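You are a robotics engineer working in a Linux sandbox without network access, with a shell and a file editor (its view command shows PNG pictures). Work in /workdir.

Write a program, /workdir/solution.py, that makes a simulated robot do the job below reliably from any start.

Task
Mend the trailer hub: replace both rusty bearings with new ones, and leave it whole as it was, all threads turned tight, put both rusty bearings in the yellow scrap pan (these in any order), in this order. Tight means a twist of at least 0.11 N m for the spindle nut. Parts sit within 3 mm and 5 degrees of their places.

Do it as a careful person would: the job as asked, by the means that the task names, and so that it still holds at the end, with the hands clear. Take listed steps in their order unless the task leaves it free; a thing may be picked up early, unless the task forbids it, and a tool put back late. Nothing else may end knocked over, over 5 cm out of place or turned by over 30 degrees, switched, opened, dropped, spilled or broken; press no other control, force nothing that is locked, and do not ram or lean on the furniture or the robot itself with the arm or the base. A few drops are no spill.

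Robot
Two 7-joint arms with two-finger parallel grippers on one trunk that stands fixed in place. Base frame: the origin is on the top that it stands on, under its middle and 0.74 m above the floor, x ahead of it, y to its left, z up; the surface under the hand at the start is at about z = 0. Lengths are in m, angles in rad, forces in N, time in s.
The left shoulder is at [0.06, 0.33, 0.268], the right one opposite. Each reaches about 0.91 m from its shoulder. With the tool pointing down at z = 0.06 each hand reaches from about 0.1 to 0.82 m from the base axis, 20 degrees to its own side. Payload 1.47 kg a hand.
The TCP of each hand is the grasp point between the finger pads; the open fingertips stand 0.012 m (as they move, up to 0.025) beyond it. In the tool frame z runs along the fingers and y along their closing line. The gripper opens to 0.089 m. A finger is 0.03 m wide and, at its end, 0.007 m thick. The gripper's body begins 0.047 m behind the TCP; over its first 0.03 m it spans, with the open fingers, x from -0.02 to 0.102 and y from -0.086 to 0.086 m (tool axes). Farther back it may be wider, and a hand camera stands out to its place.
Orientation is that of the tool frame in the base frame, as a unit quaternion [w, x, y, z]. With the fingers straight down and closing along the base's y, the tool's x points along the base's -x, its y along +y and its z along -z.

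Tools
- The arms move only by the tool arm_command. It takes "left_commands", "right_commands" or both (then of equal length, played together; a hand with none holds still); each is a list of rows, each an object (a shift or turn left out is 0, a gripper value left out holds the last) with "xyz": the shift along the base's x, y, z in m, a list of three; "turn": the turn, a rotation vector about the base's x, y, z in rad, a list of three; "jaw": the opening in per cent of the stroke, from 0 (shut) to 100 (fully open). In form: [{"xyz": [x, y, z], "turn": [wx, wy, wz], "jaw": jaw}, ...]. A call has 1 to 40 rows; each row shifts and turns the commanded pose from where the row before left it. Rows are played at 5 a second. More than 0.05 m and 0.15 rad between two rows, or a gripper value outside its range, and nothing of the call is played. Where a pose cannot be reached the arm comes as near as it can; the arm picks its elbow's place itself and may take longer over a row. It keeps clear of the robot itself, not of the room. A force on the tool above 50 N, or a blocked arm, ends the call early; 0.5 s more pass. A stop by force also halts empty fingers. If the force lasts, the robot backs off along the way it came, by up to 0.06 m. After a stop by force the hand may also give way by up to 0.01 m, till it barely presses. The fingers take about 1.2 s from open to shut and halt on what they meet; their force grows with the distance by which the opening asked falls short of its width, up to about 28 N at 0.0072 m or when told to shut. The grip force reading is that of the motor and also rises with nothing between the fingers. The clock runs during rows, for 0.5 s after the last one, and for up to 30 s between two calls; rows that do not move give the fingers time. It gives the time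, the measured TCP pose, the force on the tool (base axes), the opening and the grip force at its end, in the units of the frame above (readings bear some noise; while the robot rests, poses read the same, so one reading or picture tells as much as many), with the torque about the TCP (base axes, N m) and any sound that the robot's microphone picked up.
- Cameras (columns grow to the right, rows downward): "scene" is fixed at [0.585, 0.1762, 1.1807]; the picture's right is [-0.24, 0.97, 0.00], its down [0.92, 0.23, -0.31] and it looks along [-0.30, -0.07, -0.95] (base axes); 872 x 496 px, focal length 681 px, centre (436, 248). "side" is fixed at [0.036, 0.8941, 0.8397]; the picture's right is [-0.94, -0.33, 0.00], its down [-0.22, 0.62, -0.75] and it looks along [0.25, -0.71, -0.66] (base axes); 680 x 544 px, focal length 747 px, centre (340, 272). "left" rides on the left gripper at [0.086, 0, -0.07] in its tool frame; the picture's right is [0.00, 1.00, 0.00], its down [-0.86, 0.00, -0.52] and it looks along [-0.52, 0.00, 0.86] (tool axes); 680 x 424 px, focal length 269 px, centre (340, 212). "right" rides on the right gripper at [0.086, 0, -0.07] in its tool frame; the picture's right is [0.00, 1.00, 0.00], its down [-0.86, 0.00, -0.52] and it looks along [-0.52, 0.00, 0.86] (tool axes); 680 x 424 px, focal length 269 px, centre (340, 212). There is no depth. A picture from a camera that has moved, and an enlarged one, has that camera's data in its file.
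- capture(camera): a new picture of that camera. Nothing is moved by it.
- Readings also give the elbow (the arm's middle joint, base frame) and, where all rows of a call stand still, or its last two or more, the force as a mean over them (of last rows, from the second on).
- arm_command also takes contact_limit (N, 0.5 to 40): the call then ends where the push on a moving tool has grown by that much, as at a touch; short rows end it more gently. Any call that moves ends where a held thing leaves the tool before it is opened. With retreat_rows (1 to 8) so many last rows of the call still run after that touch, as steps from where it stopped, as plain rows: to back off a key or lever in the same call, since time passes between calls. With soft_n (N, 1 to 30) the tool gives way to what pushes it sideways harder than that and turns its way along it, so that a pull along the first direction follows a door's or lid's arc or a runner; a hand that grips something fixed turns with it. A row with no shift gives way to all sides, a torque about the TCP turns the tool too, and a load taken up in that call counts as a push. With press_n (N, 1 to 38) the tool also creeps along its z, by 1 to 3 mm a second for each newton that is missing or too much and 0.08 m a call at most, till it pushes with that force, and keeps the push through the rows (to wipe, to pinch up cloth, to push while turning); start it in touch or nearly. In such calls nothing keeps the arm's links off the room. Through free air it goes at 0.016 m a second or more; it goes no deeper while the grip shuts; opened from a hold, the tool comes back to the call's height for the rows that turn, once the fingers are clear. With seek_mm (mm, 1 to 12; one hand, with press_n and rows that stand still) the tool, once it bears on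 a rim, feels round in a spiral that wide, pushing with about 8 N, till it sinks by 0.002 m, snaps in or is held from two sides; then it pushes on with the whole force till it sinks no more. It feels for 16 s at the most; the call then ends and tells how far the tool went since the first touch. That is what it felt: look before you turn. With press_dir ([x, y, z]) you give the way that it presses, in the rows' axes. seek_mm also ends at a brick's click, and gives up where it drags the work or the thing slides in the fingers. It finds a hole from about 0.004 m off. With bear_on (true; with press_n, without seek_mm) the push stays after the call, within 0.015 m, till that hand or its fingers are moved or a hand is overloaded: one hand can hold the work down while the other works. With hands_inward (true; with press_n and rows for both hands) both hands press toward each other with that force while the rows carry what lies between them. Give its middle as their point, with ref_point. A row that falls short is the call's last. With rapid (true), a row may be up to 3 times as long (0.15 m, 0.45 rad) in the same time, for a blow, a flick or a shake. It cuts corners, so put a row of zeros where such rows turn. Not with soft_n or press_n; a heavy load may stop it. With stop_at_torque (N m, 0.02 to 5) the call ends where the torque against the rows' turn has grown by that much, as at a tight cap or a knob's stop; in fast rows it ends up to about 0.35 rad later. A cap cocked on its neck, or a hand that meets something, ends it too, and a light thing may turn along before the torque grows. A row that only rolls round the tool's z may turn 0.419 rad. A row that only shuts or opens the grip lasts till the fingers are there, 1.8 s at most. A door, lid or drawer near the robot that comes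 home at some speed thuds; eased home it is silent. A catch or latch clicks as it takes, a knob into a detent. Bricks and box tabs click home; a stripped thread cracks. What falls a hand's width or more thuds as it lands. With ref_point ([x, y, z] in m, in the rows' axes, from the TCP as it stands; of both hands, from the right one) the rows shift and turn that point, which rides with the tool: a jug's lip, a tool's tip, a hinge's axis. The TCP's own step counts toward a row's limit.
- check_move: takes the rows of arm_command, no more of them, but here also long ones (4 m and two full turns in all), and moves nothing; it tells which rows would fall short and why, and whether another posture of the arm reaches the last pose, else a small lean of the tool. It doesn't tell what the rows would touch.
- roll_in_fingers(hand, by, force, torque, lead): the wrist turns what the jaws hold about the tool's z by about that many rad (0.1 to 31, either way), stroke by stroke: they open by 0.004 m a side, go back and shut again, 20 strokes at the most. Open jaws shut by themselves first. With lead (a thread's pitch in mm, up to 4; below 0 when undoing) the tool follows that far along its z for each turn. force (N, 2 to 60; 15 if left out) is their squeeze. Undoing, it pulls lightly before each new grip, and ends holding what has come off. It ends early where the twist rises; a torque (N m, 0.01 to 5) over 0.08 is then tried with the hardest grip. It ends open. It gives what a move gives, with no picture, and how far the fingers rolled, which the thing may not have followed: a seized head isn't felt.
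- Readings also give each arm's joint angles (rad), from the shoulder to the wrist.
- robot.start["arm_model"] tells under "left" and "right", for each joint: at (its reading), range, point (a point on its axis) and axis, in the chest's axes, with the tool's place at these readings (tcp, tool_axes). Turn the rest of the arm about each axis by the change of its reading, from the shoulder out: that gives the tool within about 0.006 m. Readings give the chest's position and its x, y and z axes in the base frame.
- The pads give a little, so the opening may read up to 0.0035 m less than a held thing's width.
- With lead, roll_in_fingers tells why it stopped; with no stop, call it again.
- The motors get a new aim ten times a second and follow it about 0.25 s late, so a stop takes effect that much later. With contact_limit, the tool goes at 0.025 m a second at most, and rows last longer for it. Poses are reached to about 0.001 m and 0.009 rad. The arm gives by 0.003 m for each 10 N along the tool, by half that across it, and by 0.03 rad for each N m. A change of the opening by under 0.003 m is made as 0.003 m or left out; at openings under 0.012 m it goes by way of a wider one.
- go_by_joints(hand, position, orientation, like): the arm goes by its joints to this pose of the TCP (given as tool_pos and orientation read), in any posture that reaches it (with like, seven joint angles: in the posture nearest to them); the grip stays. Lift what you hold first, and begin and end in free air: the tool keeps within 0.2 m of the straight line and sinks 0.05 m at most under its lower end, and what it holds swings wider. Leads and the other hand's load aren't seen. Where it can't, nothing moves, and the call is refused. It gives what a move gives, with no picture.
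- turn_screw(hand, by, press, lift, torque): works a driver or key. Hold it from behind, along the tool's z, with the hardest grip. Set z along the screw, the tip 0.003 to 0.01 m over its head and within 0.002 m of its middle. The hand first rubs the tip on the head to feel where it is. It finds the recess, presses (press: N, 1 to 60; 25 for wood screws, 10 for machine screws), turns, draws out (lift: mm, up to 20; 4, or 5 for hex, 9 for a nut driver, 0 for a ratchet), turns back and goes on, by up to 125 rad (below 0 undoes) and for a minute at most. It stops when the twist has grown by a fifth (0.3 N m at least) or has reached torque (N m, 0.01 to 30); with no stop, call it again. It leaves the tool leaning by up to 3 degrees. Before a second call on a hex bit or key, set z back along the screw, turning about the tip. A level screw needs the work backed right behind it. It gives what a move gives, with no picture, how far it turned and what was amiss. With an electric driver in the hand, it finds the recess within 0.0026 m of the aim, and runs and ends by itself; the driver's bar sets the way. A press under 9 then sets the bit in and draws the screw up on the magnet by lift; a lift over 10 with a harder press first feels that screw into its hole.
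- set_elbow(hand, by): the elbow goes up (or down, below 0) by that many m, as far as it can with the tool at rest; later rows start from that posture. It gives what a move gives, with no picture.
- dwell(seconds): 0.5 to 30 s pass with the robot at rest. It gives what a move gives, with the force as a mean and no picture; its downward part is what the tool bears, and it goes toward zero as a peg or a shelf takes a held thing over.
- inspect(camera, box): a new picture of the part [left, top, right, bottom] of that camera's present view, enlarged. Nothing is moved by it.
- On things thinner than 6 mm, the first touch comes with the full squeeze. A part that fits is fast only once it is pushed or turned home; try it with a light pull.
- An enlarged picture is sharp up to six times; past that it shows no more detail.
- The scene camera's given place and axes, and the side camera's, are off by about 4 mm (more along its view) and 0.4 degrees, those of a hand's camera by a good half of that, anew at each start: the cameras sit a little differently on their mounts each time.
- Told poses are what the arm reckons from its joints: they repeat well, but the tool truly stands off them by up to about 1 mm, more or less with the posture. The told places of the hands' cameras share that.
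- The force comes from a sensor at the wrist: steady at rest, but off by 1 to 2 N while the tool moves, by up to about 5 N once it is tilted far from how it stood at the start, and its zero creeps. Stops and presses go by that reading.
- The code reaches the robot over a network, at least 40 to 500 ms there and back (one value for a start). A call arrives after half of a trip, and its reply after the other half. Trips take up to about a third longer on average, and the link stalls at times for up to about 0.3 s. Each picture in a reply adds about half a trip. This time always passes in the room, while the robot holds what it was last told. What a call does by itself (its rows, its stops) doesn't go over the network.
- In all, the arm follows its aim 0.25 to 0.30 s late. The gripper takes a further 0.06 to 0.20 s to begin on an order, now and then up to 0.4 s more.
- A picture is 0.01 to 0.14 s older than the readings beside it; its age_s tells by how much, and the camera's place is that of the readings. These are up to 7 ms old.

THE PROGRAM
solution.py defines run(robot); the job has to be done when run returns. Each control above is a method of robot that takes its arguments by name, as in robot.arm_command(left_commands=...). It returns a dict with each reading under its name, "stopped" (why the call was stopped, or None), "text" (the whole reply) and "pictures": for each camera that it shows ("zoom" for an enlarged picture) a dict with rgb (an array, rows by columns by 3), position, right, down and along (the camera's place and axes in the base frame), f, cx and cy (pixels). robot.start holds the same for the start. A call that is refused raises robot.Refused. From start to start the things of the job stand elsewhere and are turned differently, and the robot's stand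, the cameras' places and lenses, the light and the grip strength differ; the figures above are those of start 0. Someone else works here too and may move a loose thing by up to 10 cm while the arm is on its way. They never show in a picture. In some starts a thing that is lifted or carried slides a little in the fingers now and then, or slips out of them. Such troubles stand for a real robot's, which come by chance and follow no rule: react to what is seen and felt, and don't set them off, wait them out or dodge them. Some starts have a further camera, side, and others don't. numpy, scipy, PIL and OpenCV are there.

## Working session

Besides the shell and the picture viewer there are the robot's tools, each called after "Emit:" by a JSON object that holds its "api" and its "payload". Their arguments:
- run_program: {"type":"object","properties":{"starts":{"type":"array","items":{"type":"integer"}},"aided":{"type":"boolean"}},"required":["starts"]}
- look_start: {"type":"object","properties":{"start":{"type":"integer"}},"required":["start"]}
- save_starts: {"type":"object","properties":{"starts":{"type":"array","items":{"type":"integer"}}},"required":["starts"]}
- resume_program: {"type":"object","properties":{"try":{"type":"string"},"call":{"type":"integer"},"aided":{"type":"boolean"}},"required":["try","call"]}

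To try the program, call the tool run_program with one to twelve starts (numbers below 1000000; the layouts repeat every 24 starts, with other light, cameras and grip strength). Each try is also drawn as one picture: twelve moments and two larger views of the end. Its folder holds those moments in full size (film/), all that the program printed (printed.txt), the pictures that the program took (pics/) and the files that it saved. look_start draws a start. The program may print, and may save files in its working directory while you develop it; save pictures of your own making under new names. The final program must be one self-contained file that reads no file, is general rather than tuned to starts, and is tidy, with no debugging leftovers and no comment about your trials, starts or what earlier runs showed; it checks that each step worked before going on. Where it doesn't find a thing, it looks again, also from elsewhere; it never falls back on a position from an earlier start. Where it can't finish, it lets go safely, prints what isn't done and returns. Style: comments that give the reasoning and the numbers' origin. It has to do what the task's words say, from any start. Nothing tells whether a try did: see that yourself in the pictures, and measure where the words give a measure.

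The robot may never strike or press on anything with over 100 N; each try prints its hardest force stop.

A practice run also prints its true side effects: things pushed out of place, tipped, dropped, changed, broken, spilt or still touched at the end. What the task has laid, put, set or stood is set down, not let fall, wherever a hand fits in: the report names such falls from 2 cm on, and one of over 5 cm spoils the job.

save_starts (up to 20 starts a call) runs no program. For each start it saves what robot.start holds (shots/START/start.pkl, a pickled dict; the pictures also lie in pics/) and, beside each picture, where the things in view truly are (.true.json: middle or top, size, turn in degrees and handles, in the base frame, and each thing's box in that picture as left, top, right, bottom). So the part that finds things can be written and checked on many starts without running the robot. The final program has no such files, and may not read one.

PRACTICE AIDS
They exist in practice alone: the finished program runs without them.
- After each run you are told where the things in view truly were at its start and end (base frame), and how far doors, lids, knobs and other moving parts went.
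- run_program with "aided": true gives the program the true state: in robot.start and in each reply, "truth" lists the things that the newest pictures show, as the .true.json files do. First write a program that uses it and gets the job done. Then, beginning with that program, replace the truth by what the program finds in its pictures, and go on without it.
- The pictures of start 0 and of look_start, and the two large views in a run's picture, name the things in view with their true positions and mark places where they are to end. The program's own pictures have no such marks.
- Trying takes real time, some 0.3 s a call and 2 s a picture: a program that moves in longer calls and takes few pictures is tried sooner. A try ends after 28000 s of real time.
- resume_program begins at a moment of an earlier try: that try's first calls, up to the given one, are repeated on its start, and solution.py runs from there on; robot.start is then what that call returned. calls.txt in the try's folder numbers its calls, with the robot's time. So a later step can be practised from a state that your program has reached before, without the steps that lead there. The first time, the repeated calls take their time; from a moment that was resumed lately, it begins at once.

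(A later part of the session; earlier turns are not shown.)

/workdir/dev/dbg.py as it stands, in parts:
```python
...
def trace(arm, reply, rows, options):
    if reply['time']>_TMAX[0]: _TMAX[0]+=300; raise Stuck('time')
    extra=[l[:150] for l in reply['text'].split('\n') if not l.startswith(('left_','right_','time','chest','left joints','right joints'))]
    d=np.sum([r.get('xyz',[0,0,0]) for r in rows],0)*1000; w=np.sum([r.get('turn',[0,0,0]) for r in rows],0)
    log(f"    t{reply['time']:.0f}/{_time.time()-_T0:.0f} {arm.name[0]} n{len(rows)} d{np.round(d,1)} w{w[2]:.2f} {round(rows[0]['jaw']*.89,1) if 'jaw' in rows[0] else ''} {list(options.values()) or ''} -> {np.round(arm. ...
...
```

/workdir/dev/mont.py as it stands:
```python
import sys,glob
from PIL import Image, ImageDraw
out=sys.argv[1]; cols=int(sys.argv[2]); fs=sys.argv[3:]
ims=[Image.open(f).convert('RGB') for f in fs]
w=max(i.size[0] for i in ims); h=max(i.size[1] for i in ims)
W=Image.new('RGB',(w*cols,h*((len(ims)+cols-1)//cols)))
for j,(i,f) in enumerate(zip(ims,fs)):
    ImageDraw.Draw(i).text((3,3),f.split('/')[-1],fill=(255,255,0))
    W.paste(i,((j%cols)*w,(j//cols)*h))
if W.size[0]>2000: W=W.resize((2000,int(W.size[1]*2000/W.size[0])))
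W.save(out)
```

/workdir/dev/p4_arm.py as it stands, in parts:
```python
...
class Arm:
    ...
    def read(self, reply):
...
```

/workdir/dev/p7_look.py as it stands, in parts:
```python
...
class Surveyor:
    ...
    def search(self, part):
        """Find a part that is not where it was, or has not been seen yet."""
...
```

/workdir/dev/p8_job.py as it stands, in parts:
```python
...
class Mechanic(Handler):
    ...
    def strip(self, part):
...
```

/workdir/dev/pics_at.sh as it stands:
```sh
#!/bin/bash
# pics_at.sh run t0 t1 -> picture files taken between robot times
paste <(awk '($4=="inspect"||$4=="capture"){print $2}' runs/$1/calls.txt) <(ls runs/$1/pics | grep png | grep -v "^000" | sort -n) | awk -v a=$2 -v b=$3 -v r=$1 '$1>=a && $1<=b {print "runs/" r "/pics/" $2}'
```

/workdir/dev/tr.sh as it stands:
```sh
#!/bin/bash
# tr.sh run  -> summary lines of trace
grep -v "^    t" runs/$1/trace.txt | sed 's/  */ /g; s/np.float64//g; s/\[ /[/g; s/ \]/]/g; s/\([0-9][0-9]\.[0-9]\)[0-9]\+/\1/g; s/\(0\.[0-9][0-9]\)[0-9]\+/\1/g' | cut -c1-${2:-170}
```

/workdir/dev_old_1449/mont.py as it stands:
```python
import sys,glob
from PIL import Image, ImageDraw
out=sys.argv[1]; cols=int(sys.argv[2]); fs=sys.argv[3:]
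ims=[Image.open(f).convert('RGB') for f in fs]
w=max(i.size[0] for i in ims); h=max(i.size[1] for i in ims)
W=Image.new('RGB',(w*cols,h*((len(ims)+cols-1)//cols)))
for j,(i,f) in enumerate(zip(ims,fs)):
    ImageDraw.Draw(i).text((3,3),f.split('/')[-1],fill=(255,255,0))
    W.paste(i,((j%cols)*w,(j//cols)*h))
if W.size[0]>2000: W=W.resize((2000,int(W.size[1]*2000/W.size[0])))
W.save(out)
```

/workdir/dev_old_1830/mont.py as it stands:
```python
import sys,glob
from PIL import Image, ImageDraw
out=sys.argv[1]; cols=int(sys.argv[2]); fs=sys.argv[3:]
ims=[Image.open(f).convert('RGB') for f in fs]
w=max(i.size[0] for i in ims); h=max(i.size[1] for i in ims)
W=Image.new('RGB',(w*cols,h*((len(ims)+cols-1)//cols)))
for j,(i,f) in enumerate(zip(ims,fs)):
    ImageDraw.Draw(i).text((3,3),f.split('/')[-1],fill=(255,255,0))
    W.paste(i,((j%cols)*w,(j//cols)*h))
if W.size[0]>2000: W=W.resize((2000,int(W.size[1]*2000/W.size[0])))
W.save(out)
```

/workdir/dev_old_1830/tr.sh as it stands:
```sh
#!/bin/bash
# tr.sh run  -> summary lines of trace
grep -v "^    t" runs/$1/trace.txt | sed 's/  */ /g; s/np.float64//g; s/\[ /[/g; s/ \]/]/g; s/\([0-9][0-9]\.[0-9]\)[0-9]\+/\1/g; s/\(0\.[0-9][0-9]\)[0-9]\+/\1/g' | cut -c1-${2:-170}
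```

View /workdir/pics/z.png

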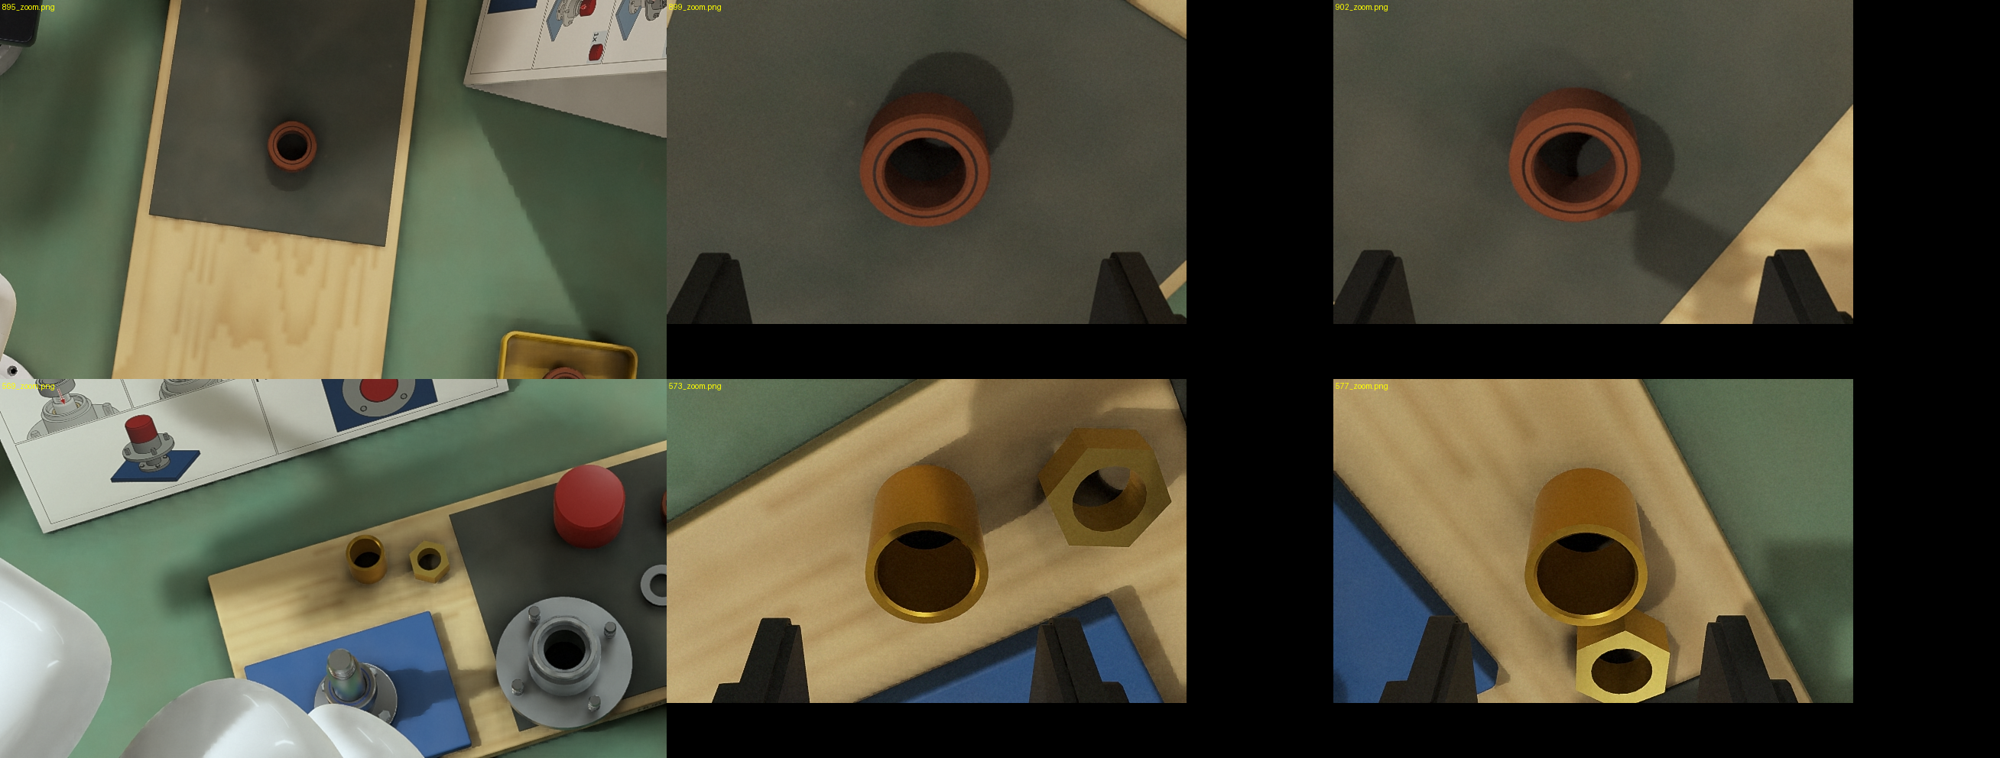

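```bash
cd /workdir; last(){ t=$(grep -B3 "^EXAMINED $2" runs/$1/trace.txt | grep -o "^    t[0-9]*" | tr -d ' t' | sed -n "$3"); dev/pics_at.sh $1 $((t-1)) $((t+2)) | tail -1; }; python3 dev/mont.py pics/z.png 3 $(last 032_start52 spacer '$p') $(last 032_start59 spacer '$p') $(last 032_start53 "hub body" '$p') $(last 032_start68 "spacer" '$p') runs/032_start68/film/$(ls runs/032_start68/film | sort | tail -3 | head -1) runs/032_start51/film/$(ls runs/032_start51/film | sort | tail -3| head -1); grep -h "^EXAMINED hub\|TRUTH hub body" runs/032_start5[13]/trace.txt | cut -c1-150 | awk '!s[$0]++' | head -30; grep -n -B12 -A3 "does not get over" runs/032_start71/trace.txt | cut -c1-330
```

```text
      TRUTH hub body (0.24, 0.35, 0.1) -90.0 0
      TRUTH hub body (0.24, 0.351, 0.1) -90.0 0
      TRUTH hub body (0.241, 0.351, 0.1) -90.0 0
      TRUTH hub body (0.241, 0.35, 0.1) -90.0 0
      TRUTH hub body (0.293, 0.174, 0.053) 166.0 126
      TRUTH hub body (0.291, 0.174, 0.053) 167.0 126
      TRUTH hub body (0.291, 0.173, 0.053) 168.0 126
EXAMINED hub body [295.684 171.129  57.07 ] [291.034 174.323  51.184] tilt 2.237 score 0.24 rust 0.0
EXAMINED hub body [373.346 420.554  71.626] [359.792 421.401  67.511] tilt 1.431 score 0.01 rust 0.0
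EXAMINED hub body [295.761 171.102  57.034] [290.824 174.341  52.259] tilt 2.23 score 0.25 rust 0.0
EXAMINED hub body [373.995 420.8    71.846] [359.893 421.21   67.885] tilt 1.435 score 0.02 rust 0.0
EXAMINED hub body [ 567.257 -117.992   59.844] [ 560.237 -128.626   33.229] tilt 1.948 score 0.05 rust 0.0
EXAMINED hub body [295.761 171.093  57.02 ] [291.329 175.142  52.769] tilt 2.198 score 0.28 rust 0.0
      TRUTH hub body (0.24, 0.25, 0.1) -90.0 0
      TRUTH hub body (0.239, 0.25, 0.1) -90.0 0
      TRUTH hub body (0.281, 0.027, 0.053) -34.0 126
EXAMINED hub body [274.701  30.384  59.769] [282.254  26.109  53.193] tilt 2.201 score 0.46 rust 0.0
1045-    t1859/2883 l n5 d[  0.2   0.5 -13.3] w0.00  [6] -> [ 204.9 -224.2   49.2] hd1.57 F[-0.4  0.1  0.6] T-0.03 w55.6 j[ 1.8  0.6 -0.5  1.8  0.4  0.8 -0.5] 
1046-    t1860/2884 l n3 d[0 0 0] w0.00   -> [ 204.9 -224.3   49.5] hd1.57 F[-0.2  0.2  0.7] T-0.03 w55.6 j[ 1.8  0.6 -0.5  1.8  0.4  0.8 -0.5] 
1047-    t1863/2887 l n1 d[0 0 0] w0.00 0.0  -> [ 204.8 -224.3   49.5] hd1.57 F[-0.3  0.2  0.9] T-0.03 w40.8 j[ 1.8  0.6 -0.5  1.8  0.4  0.8 -0.5] 
1048-    t1864/2890 l n3 d[0 0 0] w0.00   -> [ 204.8 -224.3   49.5] hd1.57 F[-0.3  0.   0.8] T-0.02 w40.8 j[ 1.8  0.6 -0.5  1.8  0.4  0.8 -0.5] 
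1049-   check left [0.241 0.249 0.204] 2.88 0.0 left hand would fall short: row 1 (row 1: the arm would meet the other arm; short by 0.035 m and 0.0 rad; another posture of the arm reaches the last pose)
1050-   check left [0.241 0.249 0.204] 2.62 0.0 left hand would fall short: row 1 (row 1: the arm would meet the other arm; short by 0.035 m and 0.0 rad; another posture of the arm reaches the last pose)
1051-   check left [0.241 0.249 0.204] 3.14 0.0 left hand would fall short: row 1 (row 1: the arm would meet the other arm; short by 0.035 m and 0.0 rad; another posture of the arm reaches the last pose)
1052-   check left [0.241 0.249 0.204] 2.09 0.0 left hand would fall short: row 1 (row 1: the arm would meet the other arm; short by 0.035 m and 0.0 rad; another posture of the arm reaches the last pose)
1053-   check left [0.241 0.249 0.204] 1.57 0.0 left hand would fall short: row 1 (row 1: the arm would meet the other arm; short by 0.035 m and 0.0 rad; another posture of the arm reaches the last pose)
1054-   check left [0.241 0.249 0.204] 1.05 0.0 left hand would fall short: row 1 (row 1: the arm would meet the other arm; short by 0.035 m and 0.0 rad; another posture of the arm reaches the last pose)
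1055-   check left [0.241 0.249 0.204] -1.31 0.0 left hand would fall short: row 1 (row 1: the arm would meet the other arm; short by 0.035 m and 0.0 rad; another posture of the arm reaches the last pose)
1056-   check left [0.241 0.249 0.204] -0.79 0.0 left hand would fall short: row 1 (row 1: the arm would meet the other arm; short by 0.035 m and 0.0 rad; another posture of the arm reaches the last pose)
1057:TROUBLE the hand does not get over the spindle
1058-      TRUTH new blue bearing (0.206, -0.223, 0.024) -36.0 0
1059-   check left [ 0.221 -0.     0.051] 1.57 0.0 left hand would fall short: row 1 (row 1: the arm would meet the other arm; short by 0.035 m and 0.0 rad; another posture of the arm reaches the last pose)
1060-   check left [0.221 0.02  0.051] 1.57 0.0 left hand would fall short: row 1 (row 1: the arm would meet the other arm; short by 0.035 m and 0.0 rad; another posture of the arm reaches the last pose)
```

View /workdir/pics/z.png

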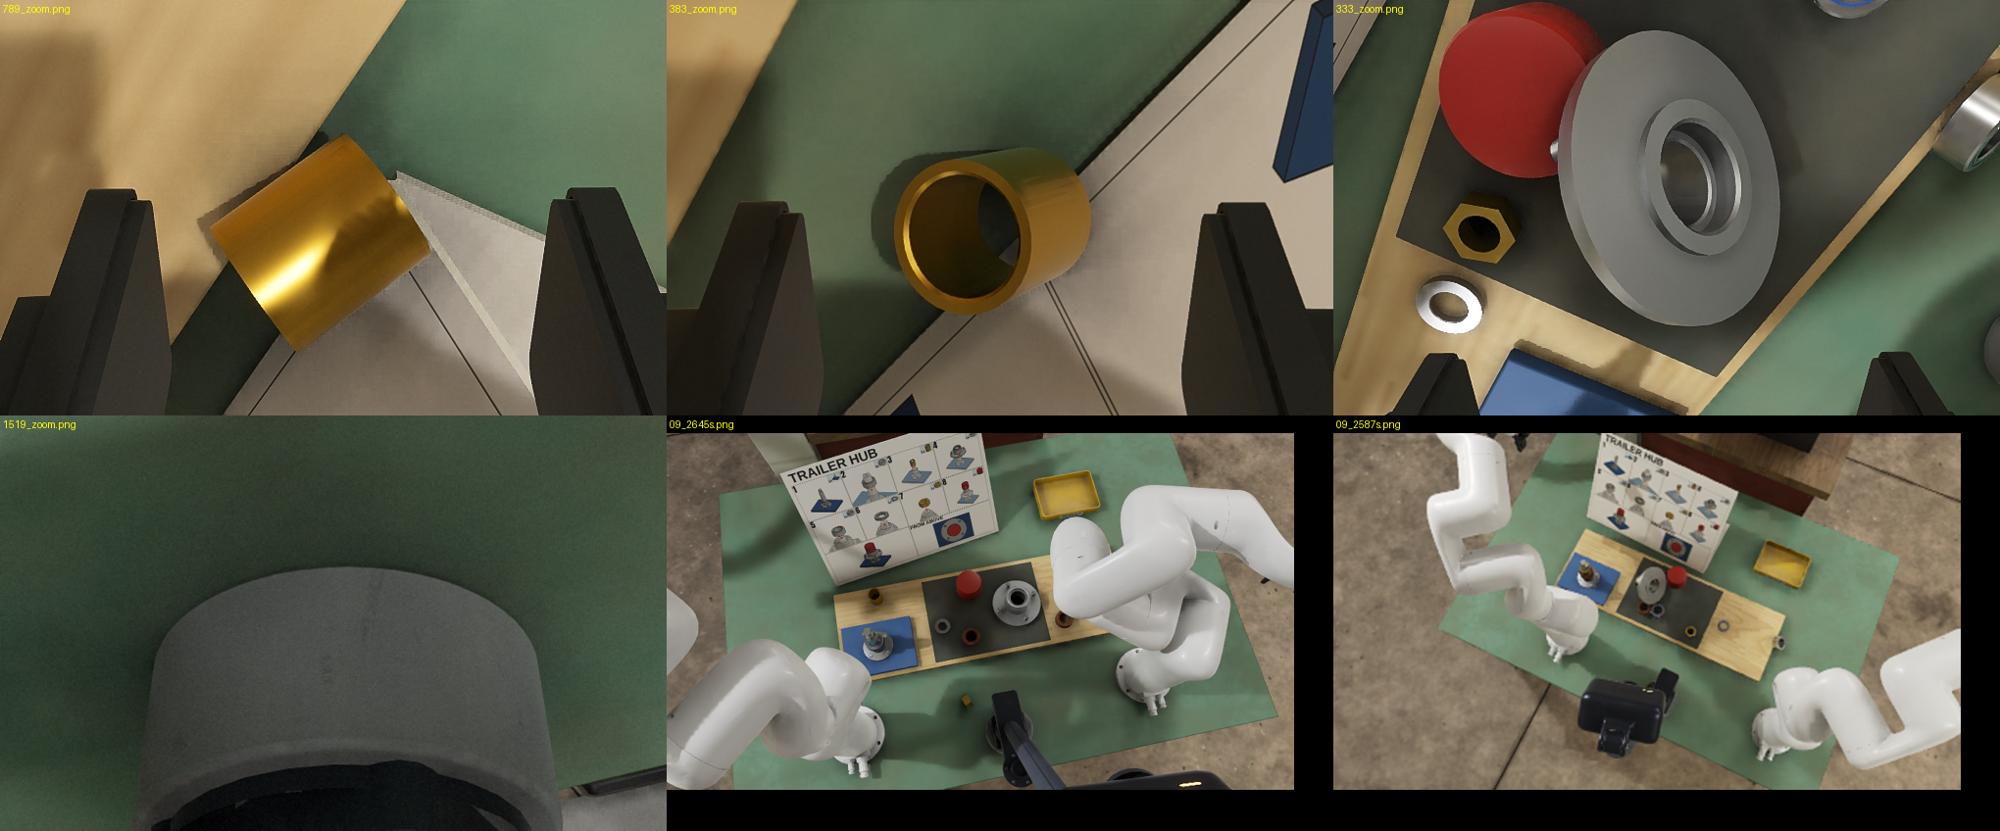

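```bash
cd /workdir; python3 - <<'EOF'
import glob,re
tot=0
for f in sorted(glob.glob('runs/*/trace.txt')):
    L=open(f).read().split('\n'); n=sum('CHOSE' in l for l in L); picks=sum(bool(re.search(r'n1 d\[0 0 0\] w0.00 0.0 ',l)) for l in L)
    ev=[]
    for i,l in enumerate(L):
        if 'left the tool' in l or (l.startswith('TROUBLE') and 'left the fingers' in l and 'left the tool' not in L[i-1]):
            m=re.search(r'-> \[([^\]]*)\]',l if l.startswith('    t') else L[i-1])
            t=[x for x in L[i:i+12] if x.startswith('TROUBLE')]
            name=t[0][12:].replace(' left the fingers','') if t else '?'
            tr=[x.strip()[6:] for x in L[i:i+12] if 'TRUTH' in x and name.split()[-1] in x][:2]
            ev.append((name,m[1] if m else '',tr))
    if picks>3: print(f[5:16],'grips',picks); [print('      ',e) for e in ev]
EOF
grep -h -B3 "^DROP hub" runs/032*/trace.txt | cut -c1-130
```

```text
026_start25 grips 21
026_start26 grips 11
026_start27 grips 23
       ('?', '241.5 349.  174.7', [])
       ('?', '240.9 349.6 172.2', [])
026_start28 grips 12
       ('?', '239.6 248.7 175.8', [])
027_start1/ grips 24
       ('?', '240.4 250.7 173. ', [])
       ('washer', '319.7 -62.9  58. ', ['thrust washer (0.321, -0.062, 0.02) -116.0 0'])
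       ('new outer bearing', ' 252.5 -174.2  118.1', ['new blue bearing (0.25, -0.175, 0.024) 44.0 0'])
027_start26 grips 23
       ('?', '240.5 251.2 176.1', [])
027_start27 grips 21
       ('?', '242.3 348.8 172.7', [])
027_start29 grips 26
       ('spacer', '306.6 243.6 149.3', ['brass spacer (0.34, 0.242, 0.031) -90.0 90'])
       ('spacer', '284.1 213.8 192.8', ['brass spacer (0.283, 0.218, 0.044) -72.0 0'])
027_start34 grips 24
       ('new inner bearing', ' 255.9 -153.7  120.9', ['new blue bearing (0.265, -0.18, 0.024) 132.0 0'])
       ('rusty inner bearing', '227.2 -84.8  87.8', ['rusty bearing (0.22, -0.088, 0.026) -60.0 0'])
032_start51 grips 8
032_start52 grips 10
       ('?', '240.2 250.6 178.7', [])
       ('?', '239.7 250.9 178.4', [])
       ('rusty inner bearing', ' 294.4 -296.6  120.6', ['rusty bearing (0.302, -0.306, 0.024) -29.0 0'])
032_start53 grips 14
032_start54 grips 22
       ('new outer bearing', ' 190.9 -286.2  122. ', ['new blue bearing (0.192, -0.305, 0.024) 76.0 0'])
032_start59 grips 10
032_start61 grips 25
       ('?', '239.1 249.4 177.8', [])
       ('rusty outer bearing', '336.8 -75.5  87.3', ['rusty bearing (0.323, -0.064, 0.026) -90.0 0'])
032_start63 grips 12
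032_start65 grips 26
       ('spacer', '306.2 244.3 142.2', ['brass spacer (0.293, 0.246, 0.044) -106.0 0'])
032_start66 grips 26
       ('?', '241.2 350.1 176.5', [])
       ('?', '241.2 350.7 179.4', [])
       ('?', '242.  350.8 175.5', [])
032_start68 grips 12
       ('?', '240.  250.2 173.3', [])
       ('?', '239.9 250.2 173.4', [])
       ('?', '239.5 249.1 177.4', [])
032_start70 grips 28
032_start71 grips 18
  CHOSE left [ 0.339 -0.002  0.063] yaw 2.61 tilt 0.0 cost 1.31
    t1570/2454 l n4 d[  9.8 -35.2  13. ] w-0.05   -> [251.4 314.5 222.1] hd3.08 F[-1.2  1.1 -4.1] T0.01 w58.7 j[ 0.1 -1.1  0.   2.
    t1571/2457 l n3 d[ 14.7 -52.8  -3.9] w-0.08 73.7  -> [265.6 261.3 217.6] hd3.00 F[-1.1  0.8  0. ] T0.01 w73.5 j[ 0.2 -1.   0.1
DROP hub body [265.283 261.378 198.5  ]
--
  CHOSE left [0.22  0.077 0.064] yaw 2.61 tilt 0.0 cost 0.48
    t562/1165 l n3 d[ -1.7 -15.7  12. ] w-0.05   -> [236.3 234.6 221.2] hd3.08 F[-0.1  0.1 -4.1] T0.01 w58.9 j[ 0.  -1.1  0.3  2.8
    t563/1167 l n3 d[ -5.  -47.2  -0. ] w-0.14 73.7  -> [231.2 187.2 221. ] hd2.94 F[0. 0. 0.] T0.02 w73.6 j[ 0.1 -1.   0.5  2.8  
DROP hub body [230.879 187.347 201.4  ]
--
  CHOSE left [0.239 0.251 0.216] yaw -3.14 tilt 0.0 cost 0.71
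    t949/1631 l n1 d[-0.   0.  14.1] w0.00   -> [221.5  79.2  76.5] hd2.63 F[ 0.5  0.1 -3.7] T-0.01 w58.9 j[ 1.1 -0.3 -0.1  2.8 -0
    t951/1632 l n1 d[-0.   0.  14.1] w0.00 73.7  -> [221.6  79.1  90.6] hd2.63 F[0.2 0.6 0.2] T-0.02 w73.6 j[ 1.1 -0.3 -0.1  2.8 -
DROP hub body [221.35  79.26  71.77]
--
  CHOSE left [0.241 0.249 0.216] yaw 3.14 tilt 0.0 cost 0.68
    t1634/2581 l n8 d[-12.3  26.3  70.2] w0.08   -> [308.2 104.7 132.7] hd2.70 F[-0.2  0.2 -3.6] T-0.02 w58.8 j[ 1.5 -0.4 -0.8  2.
    t1636/2582 l n3 d[-18.5  39.4   0.4] w0.12 73.7  -> [290.2 143.8 133.7] hd2.83 F[-0.2  0.2  0.6] T-0.03 w73.6 j[ 1.4 -0.6 -0.7
DROP hub body [290.241 143.838 114.783]
```

```bash
cd /workdir; sed -n 1020,1045p runs/032_start71/trace.txt | cut -c1-215; grep "^    t[0-9/]* r" runs/032_start71/trace.txt | tail -2 | cut -c1-200; tail -12 runs/032_start71/trace.txt | cut -c1-260; dev/tr.sh 032_start68 | grep -A25 "^DROP spindle" | grep -v REVIEW | head -30;  dev/tr.sh 032_start68 | grep "nut.*\[[6-9][0-9]\.[0-9] [6-9][0-9]\."
```

```text
    t1824/2844 l n6 d[  0.    0.  -11.8] w0.00  [4] -> [239.7 248.6 120.2] hd1.57 F[-0.1  0.5 -2.2] T-0.03 w58.8 j[ 1.3 -1.4 -0.9  3.  -0.9  1.5 -0.4] ["stopped in row 5 (left hand): the force on the tool changed by
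    t1825/2848 l n4 d[ 0.  0. -1.] w0.00   -> [239.7 248.6 120.2] hd1.57 F[-0.3  0.2  0.6] T-0.03 w58.8 j[ 1.3 -1.4 -0.9  3.  -0.9  1.5 -0.4] 
SANK hub body True -0.1
    t1827/2853 l n4 d[ 0.  -0.   0.8] w0.00   -> [239.7 248.6 120.2] hd1.57 F[ 0.1  0.3 -2.5] T-0.03 w58.8 j[ 1.3 -1.4 -0.9  3.  -0.9  1.5 -0.4] 
    t1828/2854 l n1 d[0 0 0] w0.00 73.7  -> [239.6 248.7 120.2] hd1.57 F[-0.5  0.1  0.6] T-0.03 w73.6 j[ 1.3 -1.4 -0.9  3.  -0.9  1.5 -0.4] 
    t1831/2856 l n10 d[ 0.   0.  47.7] w0.00  [8] -> [240.1 248.6 168.1] hd1.57 F[-0.3  0.2  0.5] T-0.04 w73.6 j[ 1.3 -1.4 -0.8  2.9 -0.8  1.6 -0.4] 
    t1834/2858 l n13 d[ 1.5  0.6 31.9] w1.15   -> [241.9 249.5 199.9] hd2.72 F[-0.3  0.2  0.4] T-0.03 w73.6 j[ 1.1 -1.2 -0.5  2.8 -0.5  1.5  0.5] 
STAND [240.649 249.048] 0.57 [('hub body', np.float64(100.0), -0.0, 0.76)]
  PRESENT hub body 0.76
      TRUTH new blue bearing (0.24, 0.249, 0.076) 39.0 0
      TRUTH hub body (0.239, 0.25, 0.1) 180.0 0
STEP fitting the new outer bearing
    t1839/2865 l n4 d[-1.3 -0.5  0.1] w-0.00   -> [240.9 249.  199.6] hd2.72 F[-0.2  0.2  0.5] T-0.03 w73.6 j[ 1.1 -1.2 -0.5  2.8 -0.5  1.5  0.5] 
STAND [240.746 249.266] 0.55 [('hub body', np.float64(100.0), -0.0, 0.75)]
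  ABSENT new outer bearing 0.39
   check left [ 0.205 -0.221  0.05 ] 1.83 0.0 left hand would fall short: row 26, 27 (row 26: the arm would meet the other arm; short by 0.011 m and 0.017 rad; another posture of the arm reaches the last pose)
  CHOSE left [ 0.205 -0.221  0.05 ] yaw 1.57 tilt 0.0 cost 0.31
    t1848/2877 l n29 d[ -35.9 -470.5  -84.9] w-1.15   -> [ 206.1 -221.3  114.6] hd1.57 F[-0.4  0.4  0.6] T-0.04 w73.6 j[ 1.8  0.5 -0.5  1.8  0.3  1.  -0.5] 
    t1851/2878 l n4 d[ -1.1  -0.2 -36.3] w0.00  [8] -> [ 204.5 -221.1   77.9] hd1.57 F[-0.7  0.4  0.6] T-0.04 w73.6 j[ 1.8  0.6 -0.5  1.8  0.4  0.9 -0.5] 
    t1852/2879 l n1 d[0 0 0] w0.00 56.0  -> [ 204.6 -221.    77.8] hd1.57 F[-0.6  0.2  0.6] T-0.03 w55.6 j[ 1.8  0.6 -0.5  1.8  0.4  0.9 -0.5] 
CONFIRM new outer bearing [ 204.945 -224.418   24.045] [-0.076 -2.934 -0.621] 0.96
    t1854/2881 l n5 d[  0.3  -3.4 -15.1] w0.00  [8] -> [ 205.2 -224.8   63.1] hd1.57 F[-0.1  0.2  0.6] T-0.03 w55.6 j[ 1.8  0.6 -0.5  1.8  0.4  0.8 -0.5] 
    t1855/2882 l n1 d[-0.1  0.2 -0.2] w0.00  [10] -> [ 205.2 -223.7   62.3] hd1.58 F[0.1 0.7 0.6] T-0.03 w55.6 j[ 1.8  0.6 -0.5  1.8  0.4  0.8 -0.5] 
    t1856/2882 l n1 d[-0.1 -0.4  0.2] w-0.00  [10] -> [ 204.7 -224.9   62.7] hd1.57 F[-0.5  0.2  0.5] T-0.03 w55.6 j[ 1.8  0.6 -0.5  1.8  0.4  0.8 -0.5] 
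    t1857/2883 l n1 d[ 0.1  0.2 -0. ] w0.00  [10] -> [ 204.7 -224.9   62.6] hd1.57 F[-0.4  0.3  0.6] T-0.03 w55.6 j[ 1.8  0.6 -0.5  1.8  0.4  0.8 -0.5] 
    t1859/2883 l n5 d[  0.2   0.5 -13.3] w0.00  [6] -> [ 204.9 -224.2   49.2] hd1.57 F[-0.4  0.1  0.6] T-0.03 w55.6 j[ 1.8  0.6 -0.5  1.8  0.4  0.8 -0.5] 
    t1769/2792 r n18 d[-279.9  -78.5    0.7] w-1.44   -> [  99.1 -679.7  399.1] hd1.70 F[1.4 1.8 1.5] T0.02 w88.8 j[-2.8  1.1  2.4  1.8 -0.8  2.1  0.9] 
    t1777/2797 r n18 d[280.6  79.7   0. ] w1.44   -> [ 380.8 -600.6  400.5] hd-3.14 F[1.2 1.7 1.6] T0.01 w88.8 j[-0.9 -0.2  0.2  1.7  0.   1.6 -0.7] 
   check left [0.241 0.02  0.051] 2.09 0.0 left hand would fall short: row 1 (row 1: the arm would meet the other arm; short by 0.035 m and 0.0 rad; another posture of the arm reaches the last pose)
    t1888/2959 l n3 d[0 0 0] w0.00   -> [ 204.8 -224.3   49.5] hd1.57 F[-0.1 -0.1  0.7] T-0.02 w40.8 j[ 1.8  0.6 -0.5  1.8  0.4  0.8 -0.5] 
    t1890/2961 l n25 d[  0.    0.  -49.5] w0.00  [4] -> [ 204.9 -224.5   49.5] hd1.57 F[-0.1  0.2  1. ] T-0.02 w40.8 j[ 1.7  0.6 -0.5  1.8  0.4  0.8 -0.5] ["stopped in row 3 (left hand): the force on the tool changed by as much as was asked; the commanded pose
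    t1891/2964 l n4 d[ 0.  0. -1.] w0.00   -> [ 204.9 -224.7   49.5] hd1.57 F[-0.2  0.   2.8] T-0.02 w40.8 j[ 1.7  0.6 -0.5  1.8  0.4  0.8 -0.5] 
    t1893/2967 l n4 d[ 0.  0. -1.] w0.00   -> [ 204.9 -224.7   49.5] hd1.57 F[0.  0.3 4.5] T-0.02 w40.8 j[ 1.7  0.6 -0.5  1.8  0.4  0.8 -0.5] 
    t1894/2969 l n4 d[ 0.  0. -1.] w0.00   -> [ 205.  -224.8   49.5] hd1.57 F[-1.1  0.9  6.2] T-0.03 w40.8 j[ 1.7  0.6 -0.5  1.8  0.4  0.8 -0.5] 
    t1896/2971 l n1 d[0 0 0] w0.00 56.0  -> [ 205.  -224.6   49.4] hd1.57 F[-0.2  0.1  0.7] T-0.02 w56.0 j[ 1.7  0.6 -0.5  1.8  0.4  0.8 -0.5] 
    t1898/2972 l n6 d[ 0.   0.  28.4] w0.00  [8] -> [ 204.8 -224.2   74.5] hd1.57 F[-0.3  0.5  0.6] T-0.03 w56.0 j[ 1.8  0.6 -0.5  1.8  0.4  0.9 -0.5] 
    t1899/2973 l n40 d[137.1 645.  261.8] w1.23   -> [ 204.5 -223.8   86.4] hd1.57 F[-0.4  0.2  0.9] T-0.03 w56.0 j[ 1.8  0.6 -0.5  1.8  0.3  0.9 -0.5] ['left hand out of reach, approached as far as the arm can: row 2 (row 2: the arm would meet the other arm; 
    t1900/2974 l n40 d[ 50.6 598.7 204.8] w1.91   -> [ 204.6 -223.9   86.3] hd1.57 F[-0.4  0.1  0.9] T-0.03 w56.0 j[ 1.8  0.6 -0.5  1.8  0.3  0.9 -0.5] ['left hand out of reach, approached as far as the arm can: row 1 (row 1: the arm would meet the other arm; 
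  JOINTS left [0.099 0.68  0.4  ] [-1.407 -0.393 -0.038  1.934 -0.016  1.6   -0.002]
    t1909/2978 l n18 d[280.6 -80.2   0.4] w-1.44   -> [380.4 600.5 400.3] hd-3.14 F[-0.5  0.5  1. ] T-0.03 w56.0 j[-1.  -0.2  0.2  1.7  0.   1.6 -0.7] 
DROP spindle nut [249.6 180.9 171.8]
TROUBLE dropped on purpose
 TRUTH thrust washer (0.24, 0.24, 0.14) -89.0 0
 TRUTH spindle nut (0.08, 0.07, 0.01) 24.0 90
 TRUTH rusty bearing (0.24, 0.24, 0.12) -88.0 0
 TRUTH spindle nut (0.08, 0.07, 0.01) 23.0 90
ON SPINDLE? spindle nut 0.07
STAND [240.2 249.1] 0.54 [('washer', (140.0), -0.0, 0.76)]
 SIGHTING spindle nut False [91.4 79.1 15.0] 1.54 0.69
 CHOSE left [0.09 0.07 0.09] yaw 3.14 tilt 0.0 cost 0.71
 CHOSE left [0.09 0.07 0.09] yaw 1.57 tilt 0.0 cost 0.5
EXAMINED spindle nut [91.4 79.1 15.0] [82.7 77.9 14.2] tilt 1.541 score 0.27 rust 0.0
 SIGHTING spindle nut False [91.4 79.1 15.0] 1.6 0.69
 SIGHTING spindle nut False [98.4 82.5 18.5] 1.6 0.39
 SIGHTING spindle nut False [199.9 176.6 42.8] 1.66 0.33
 SIGHTING spindle nut False [192.5 184.7 38.0] 1.79 0.26
 SIGHTING spindle nut False [375.7 329.6 33.1] 1.33 0.32
 SIGHTING spindle nut False [91.2 79.2 15.7] 1.59 0.66
 SIGHTING spindle nut False [91.4 79.2 14.8] 1.55 0.66
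 SIGHTING spindle nut False [199.9 176.7 42.9] 1.48 0.34
 SIGHTING spindle nut False [199.9 176.7 42.9] 1.66 0.34
 SIGHTING spindle nut False [307.3 -239.9 49.1] 0.75 0.28
 SIGHTING spindle nut False [163.7 3.33 46.6] 0.61 0.27
 SIGHTING spindle nut False [91.4 79.1 15.0] 1.54 0.69
EXAMINED spindle nut [91.4 79.1 15.0] [82.7 77.9 14.2] tilt 1.541 score 0.27 rust 0.0
 SIGHTING spindle nut False [91.4 79.1 15.0] 1.6 0.69
 SIGHTING spindle nut False [98.4 82.5 18.5] 1.6 0.39
 SIGHTING spindle nut False [91.2 79.2 15.7] 1.59 0.66
 SIGHTING spindle nut False [91.4 79.2 14.8] 1.55 0.66
 SIGHTING spindle nut True [83.3 79.3 18.2] 1.44 0.53
 SIGHTING spindle nut True [84.3 77.7 18.1] 1.51 0.32
 SIGHTING spindle nut False [91.2 79.2 15.8] 1.6 0.7
 SIGHTING spindle nut False [91.4 79.2 14.9] 1.54 0.7
 SIGHTING spindle nut False [98.5 82.5 18.4] 1.6 0.38
 SIGHTING spindle nut False [91.4 79.0 15.3] 1.61 0.72
EXAMINED spindle nut [91.4 79.0 15.3] [88.6 78.0 21.7] tilt 1.124 score 0.13 rust 0.0
 SIGHTING spindle nut False [91.4 79.0 15.3] 1.54 0.72
 SIGHTING spindle nut True [83.1 77.6 15.2] 1.59 0.37
 SIGHTING spindle nut True [83.1 77.6 15.2] 1.56 0.37
```

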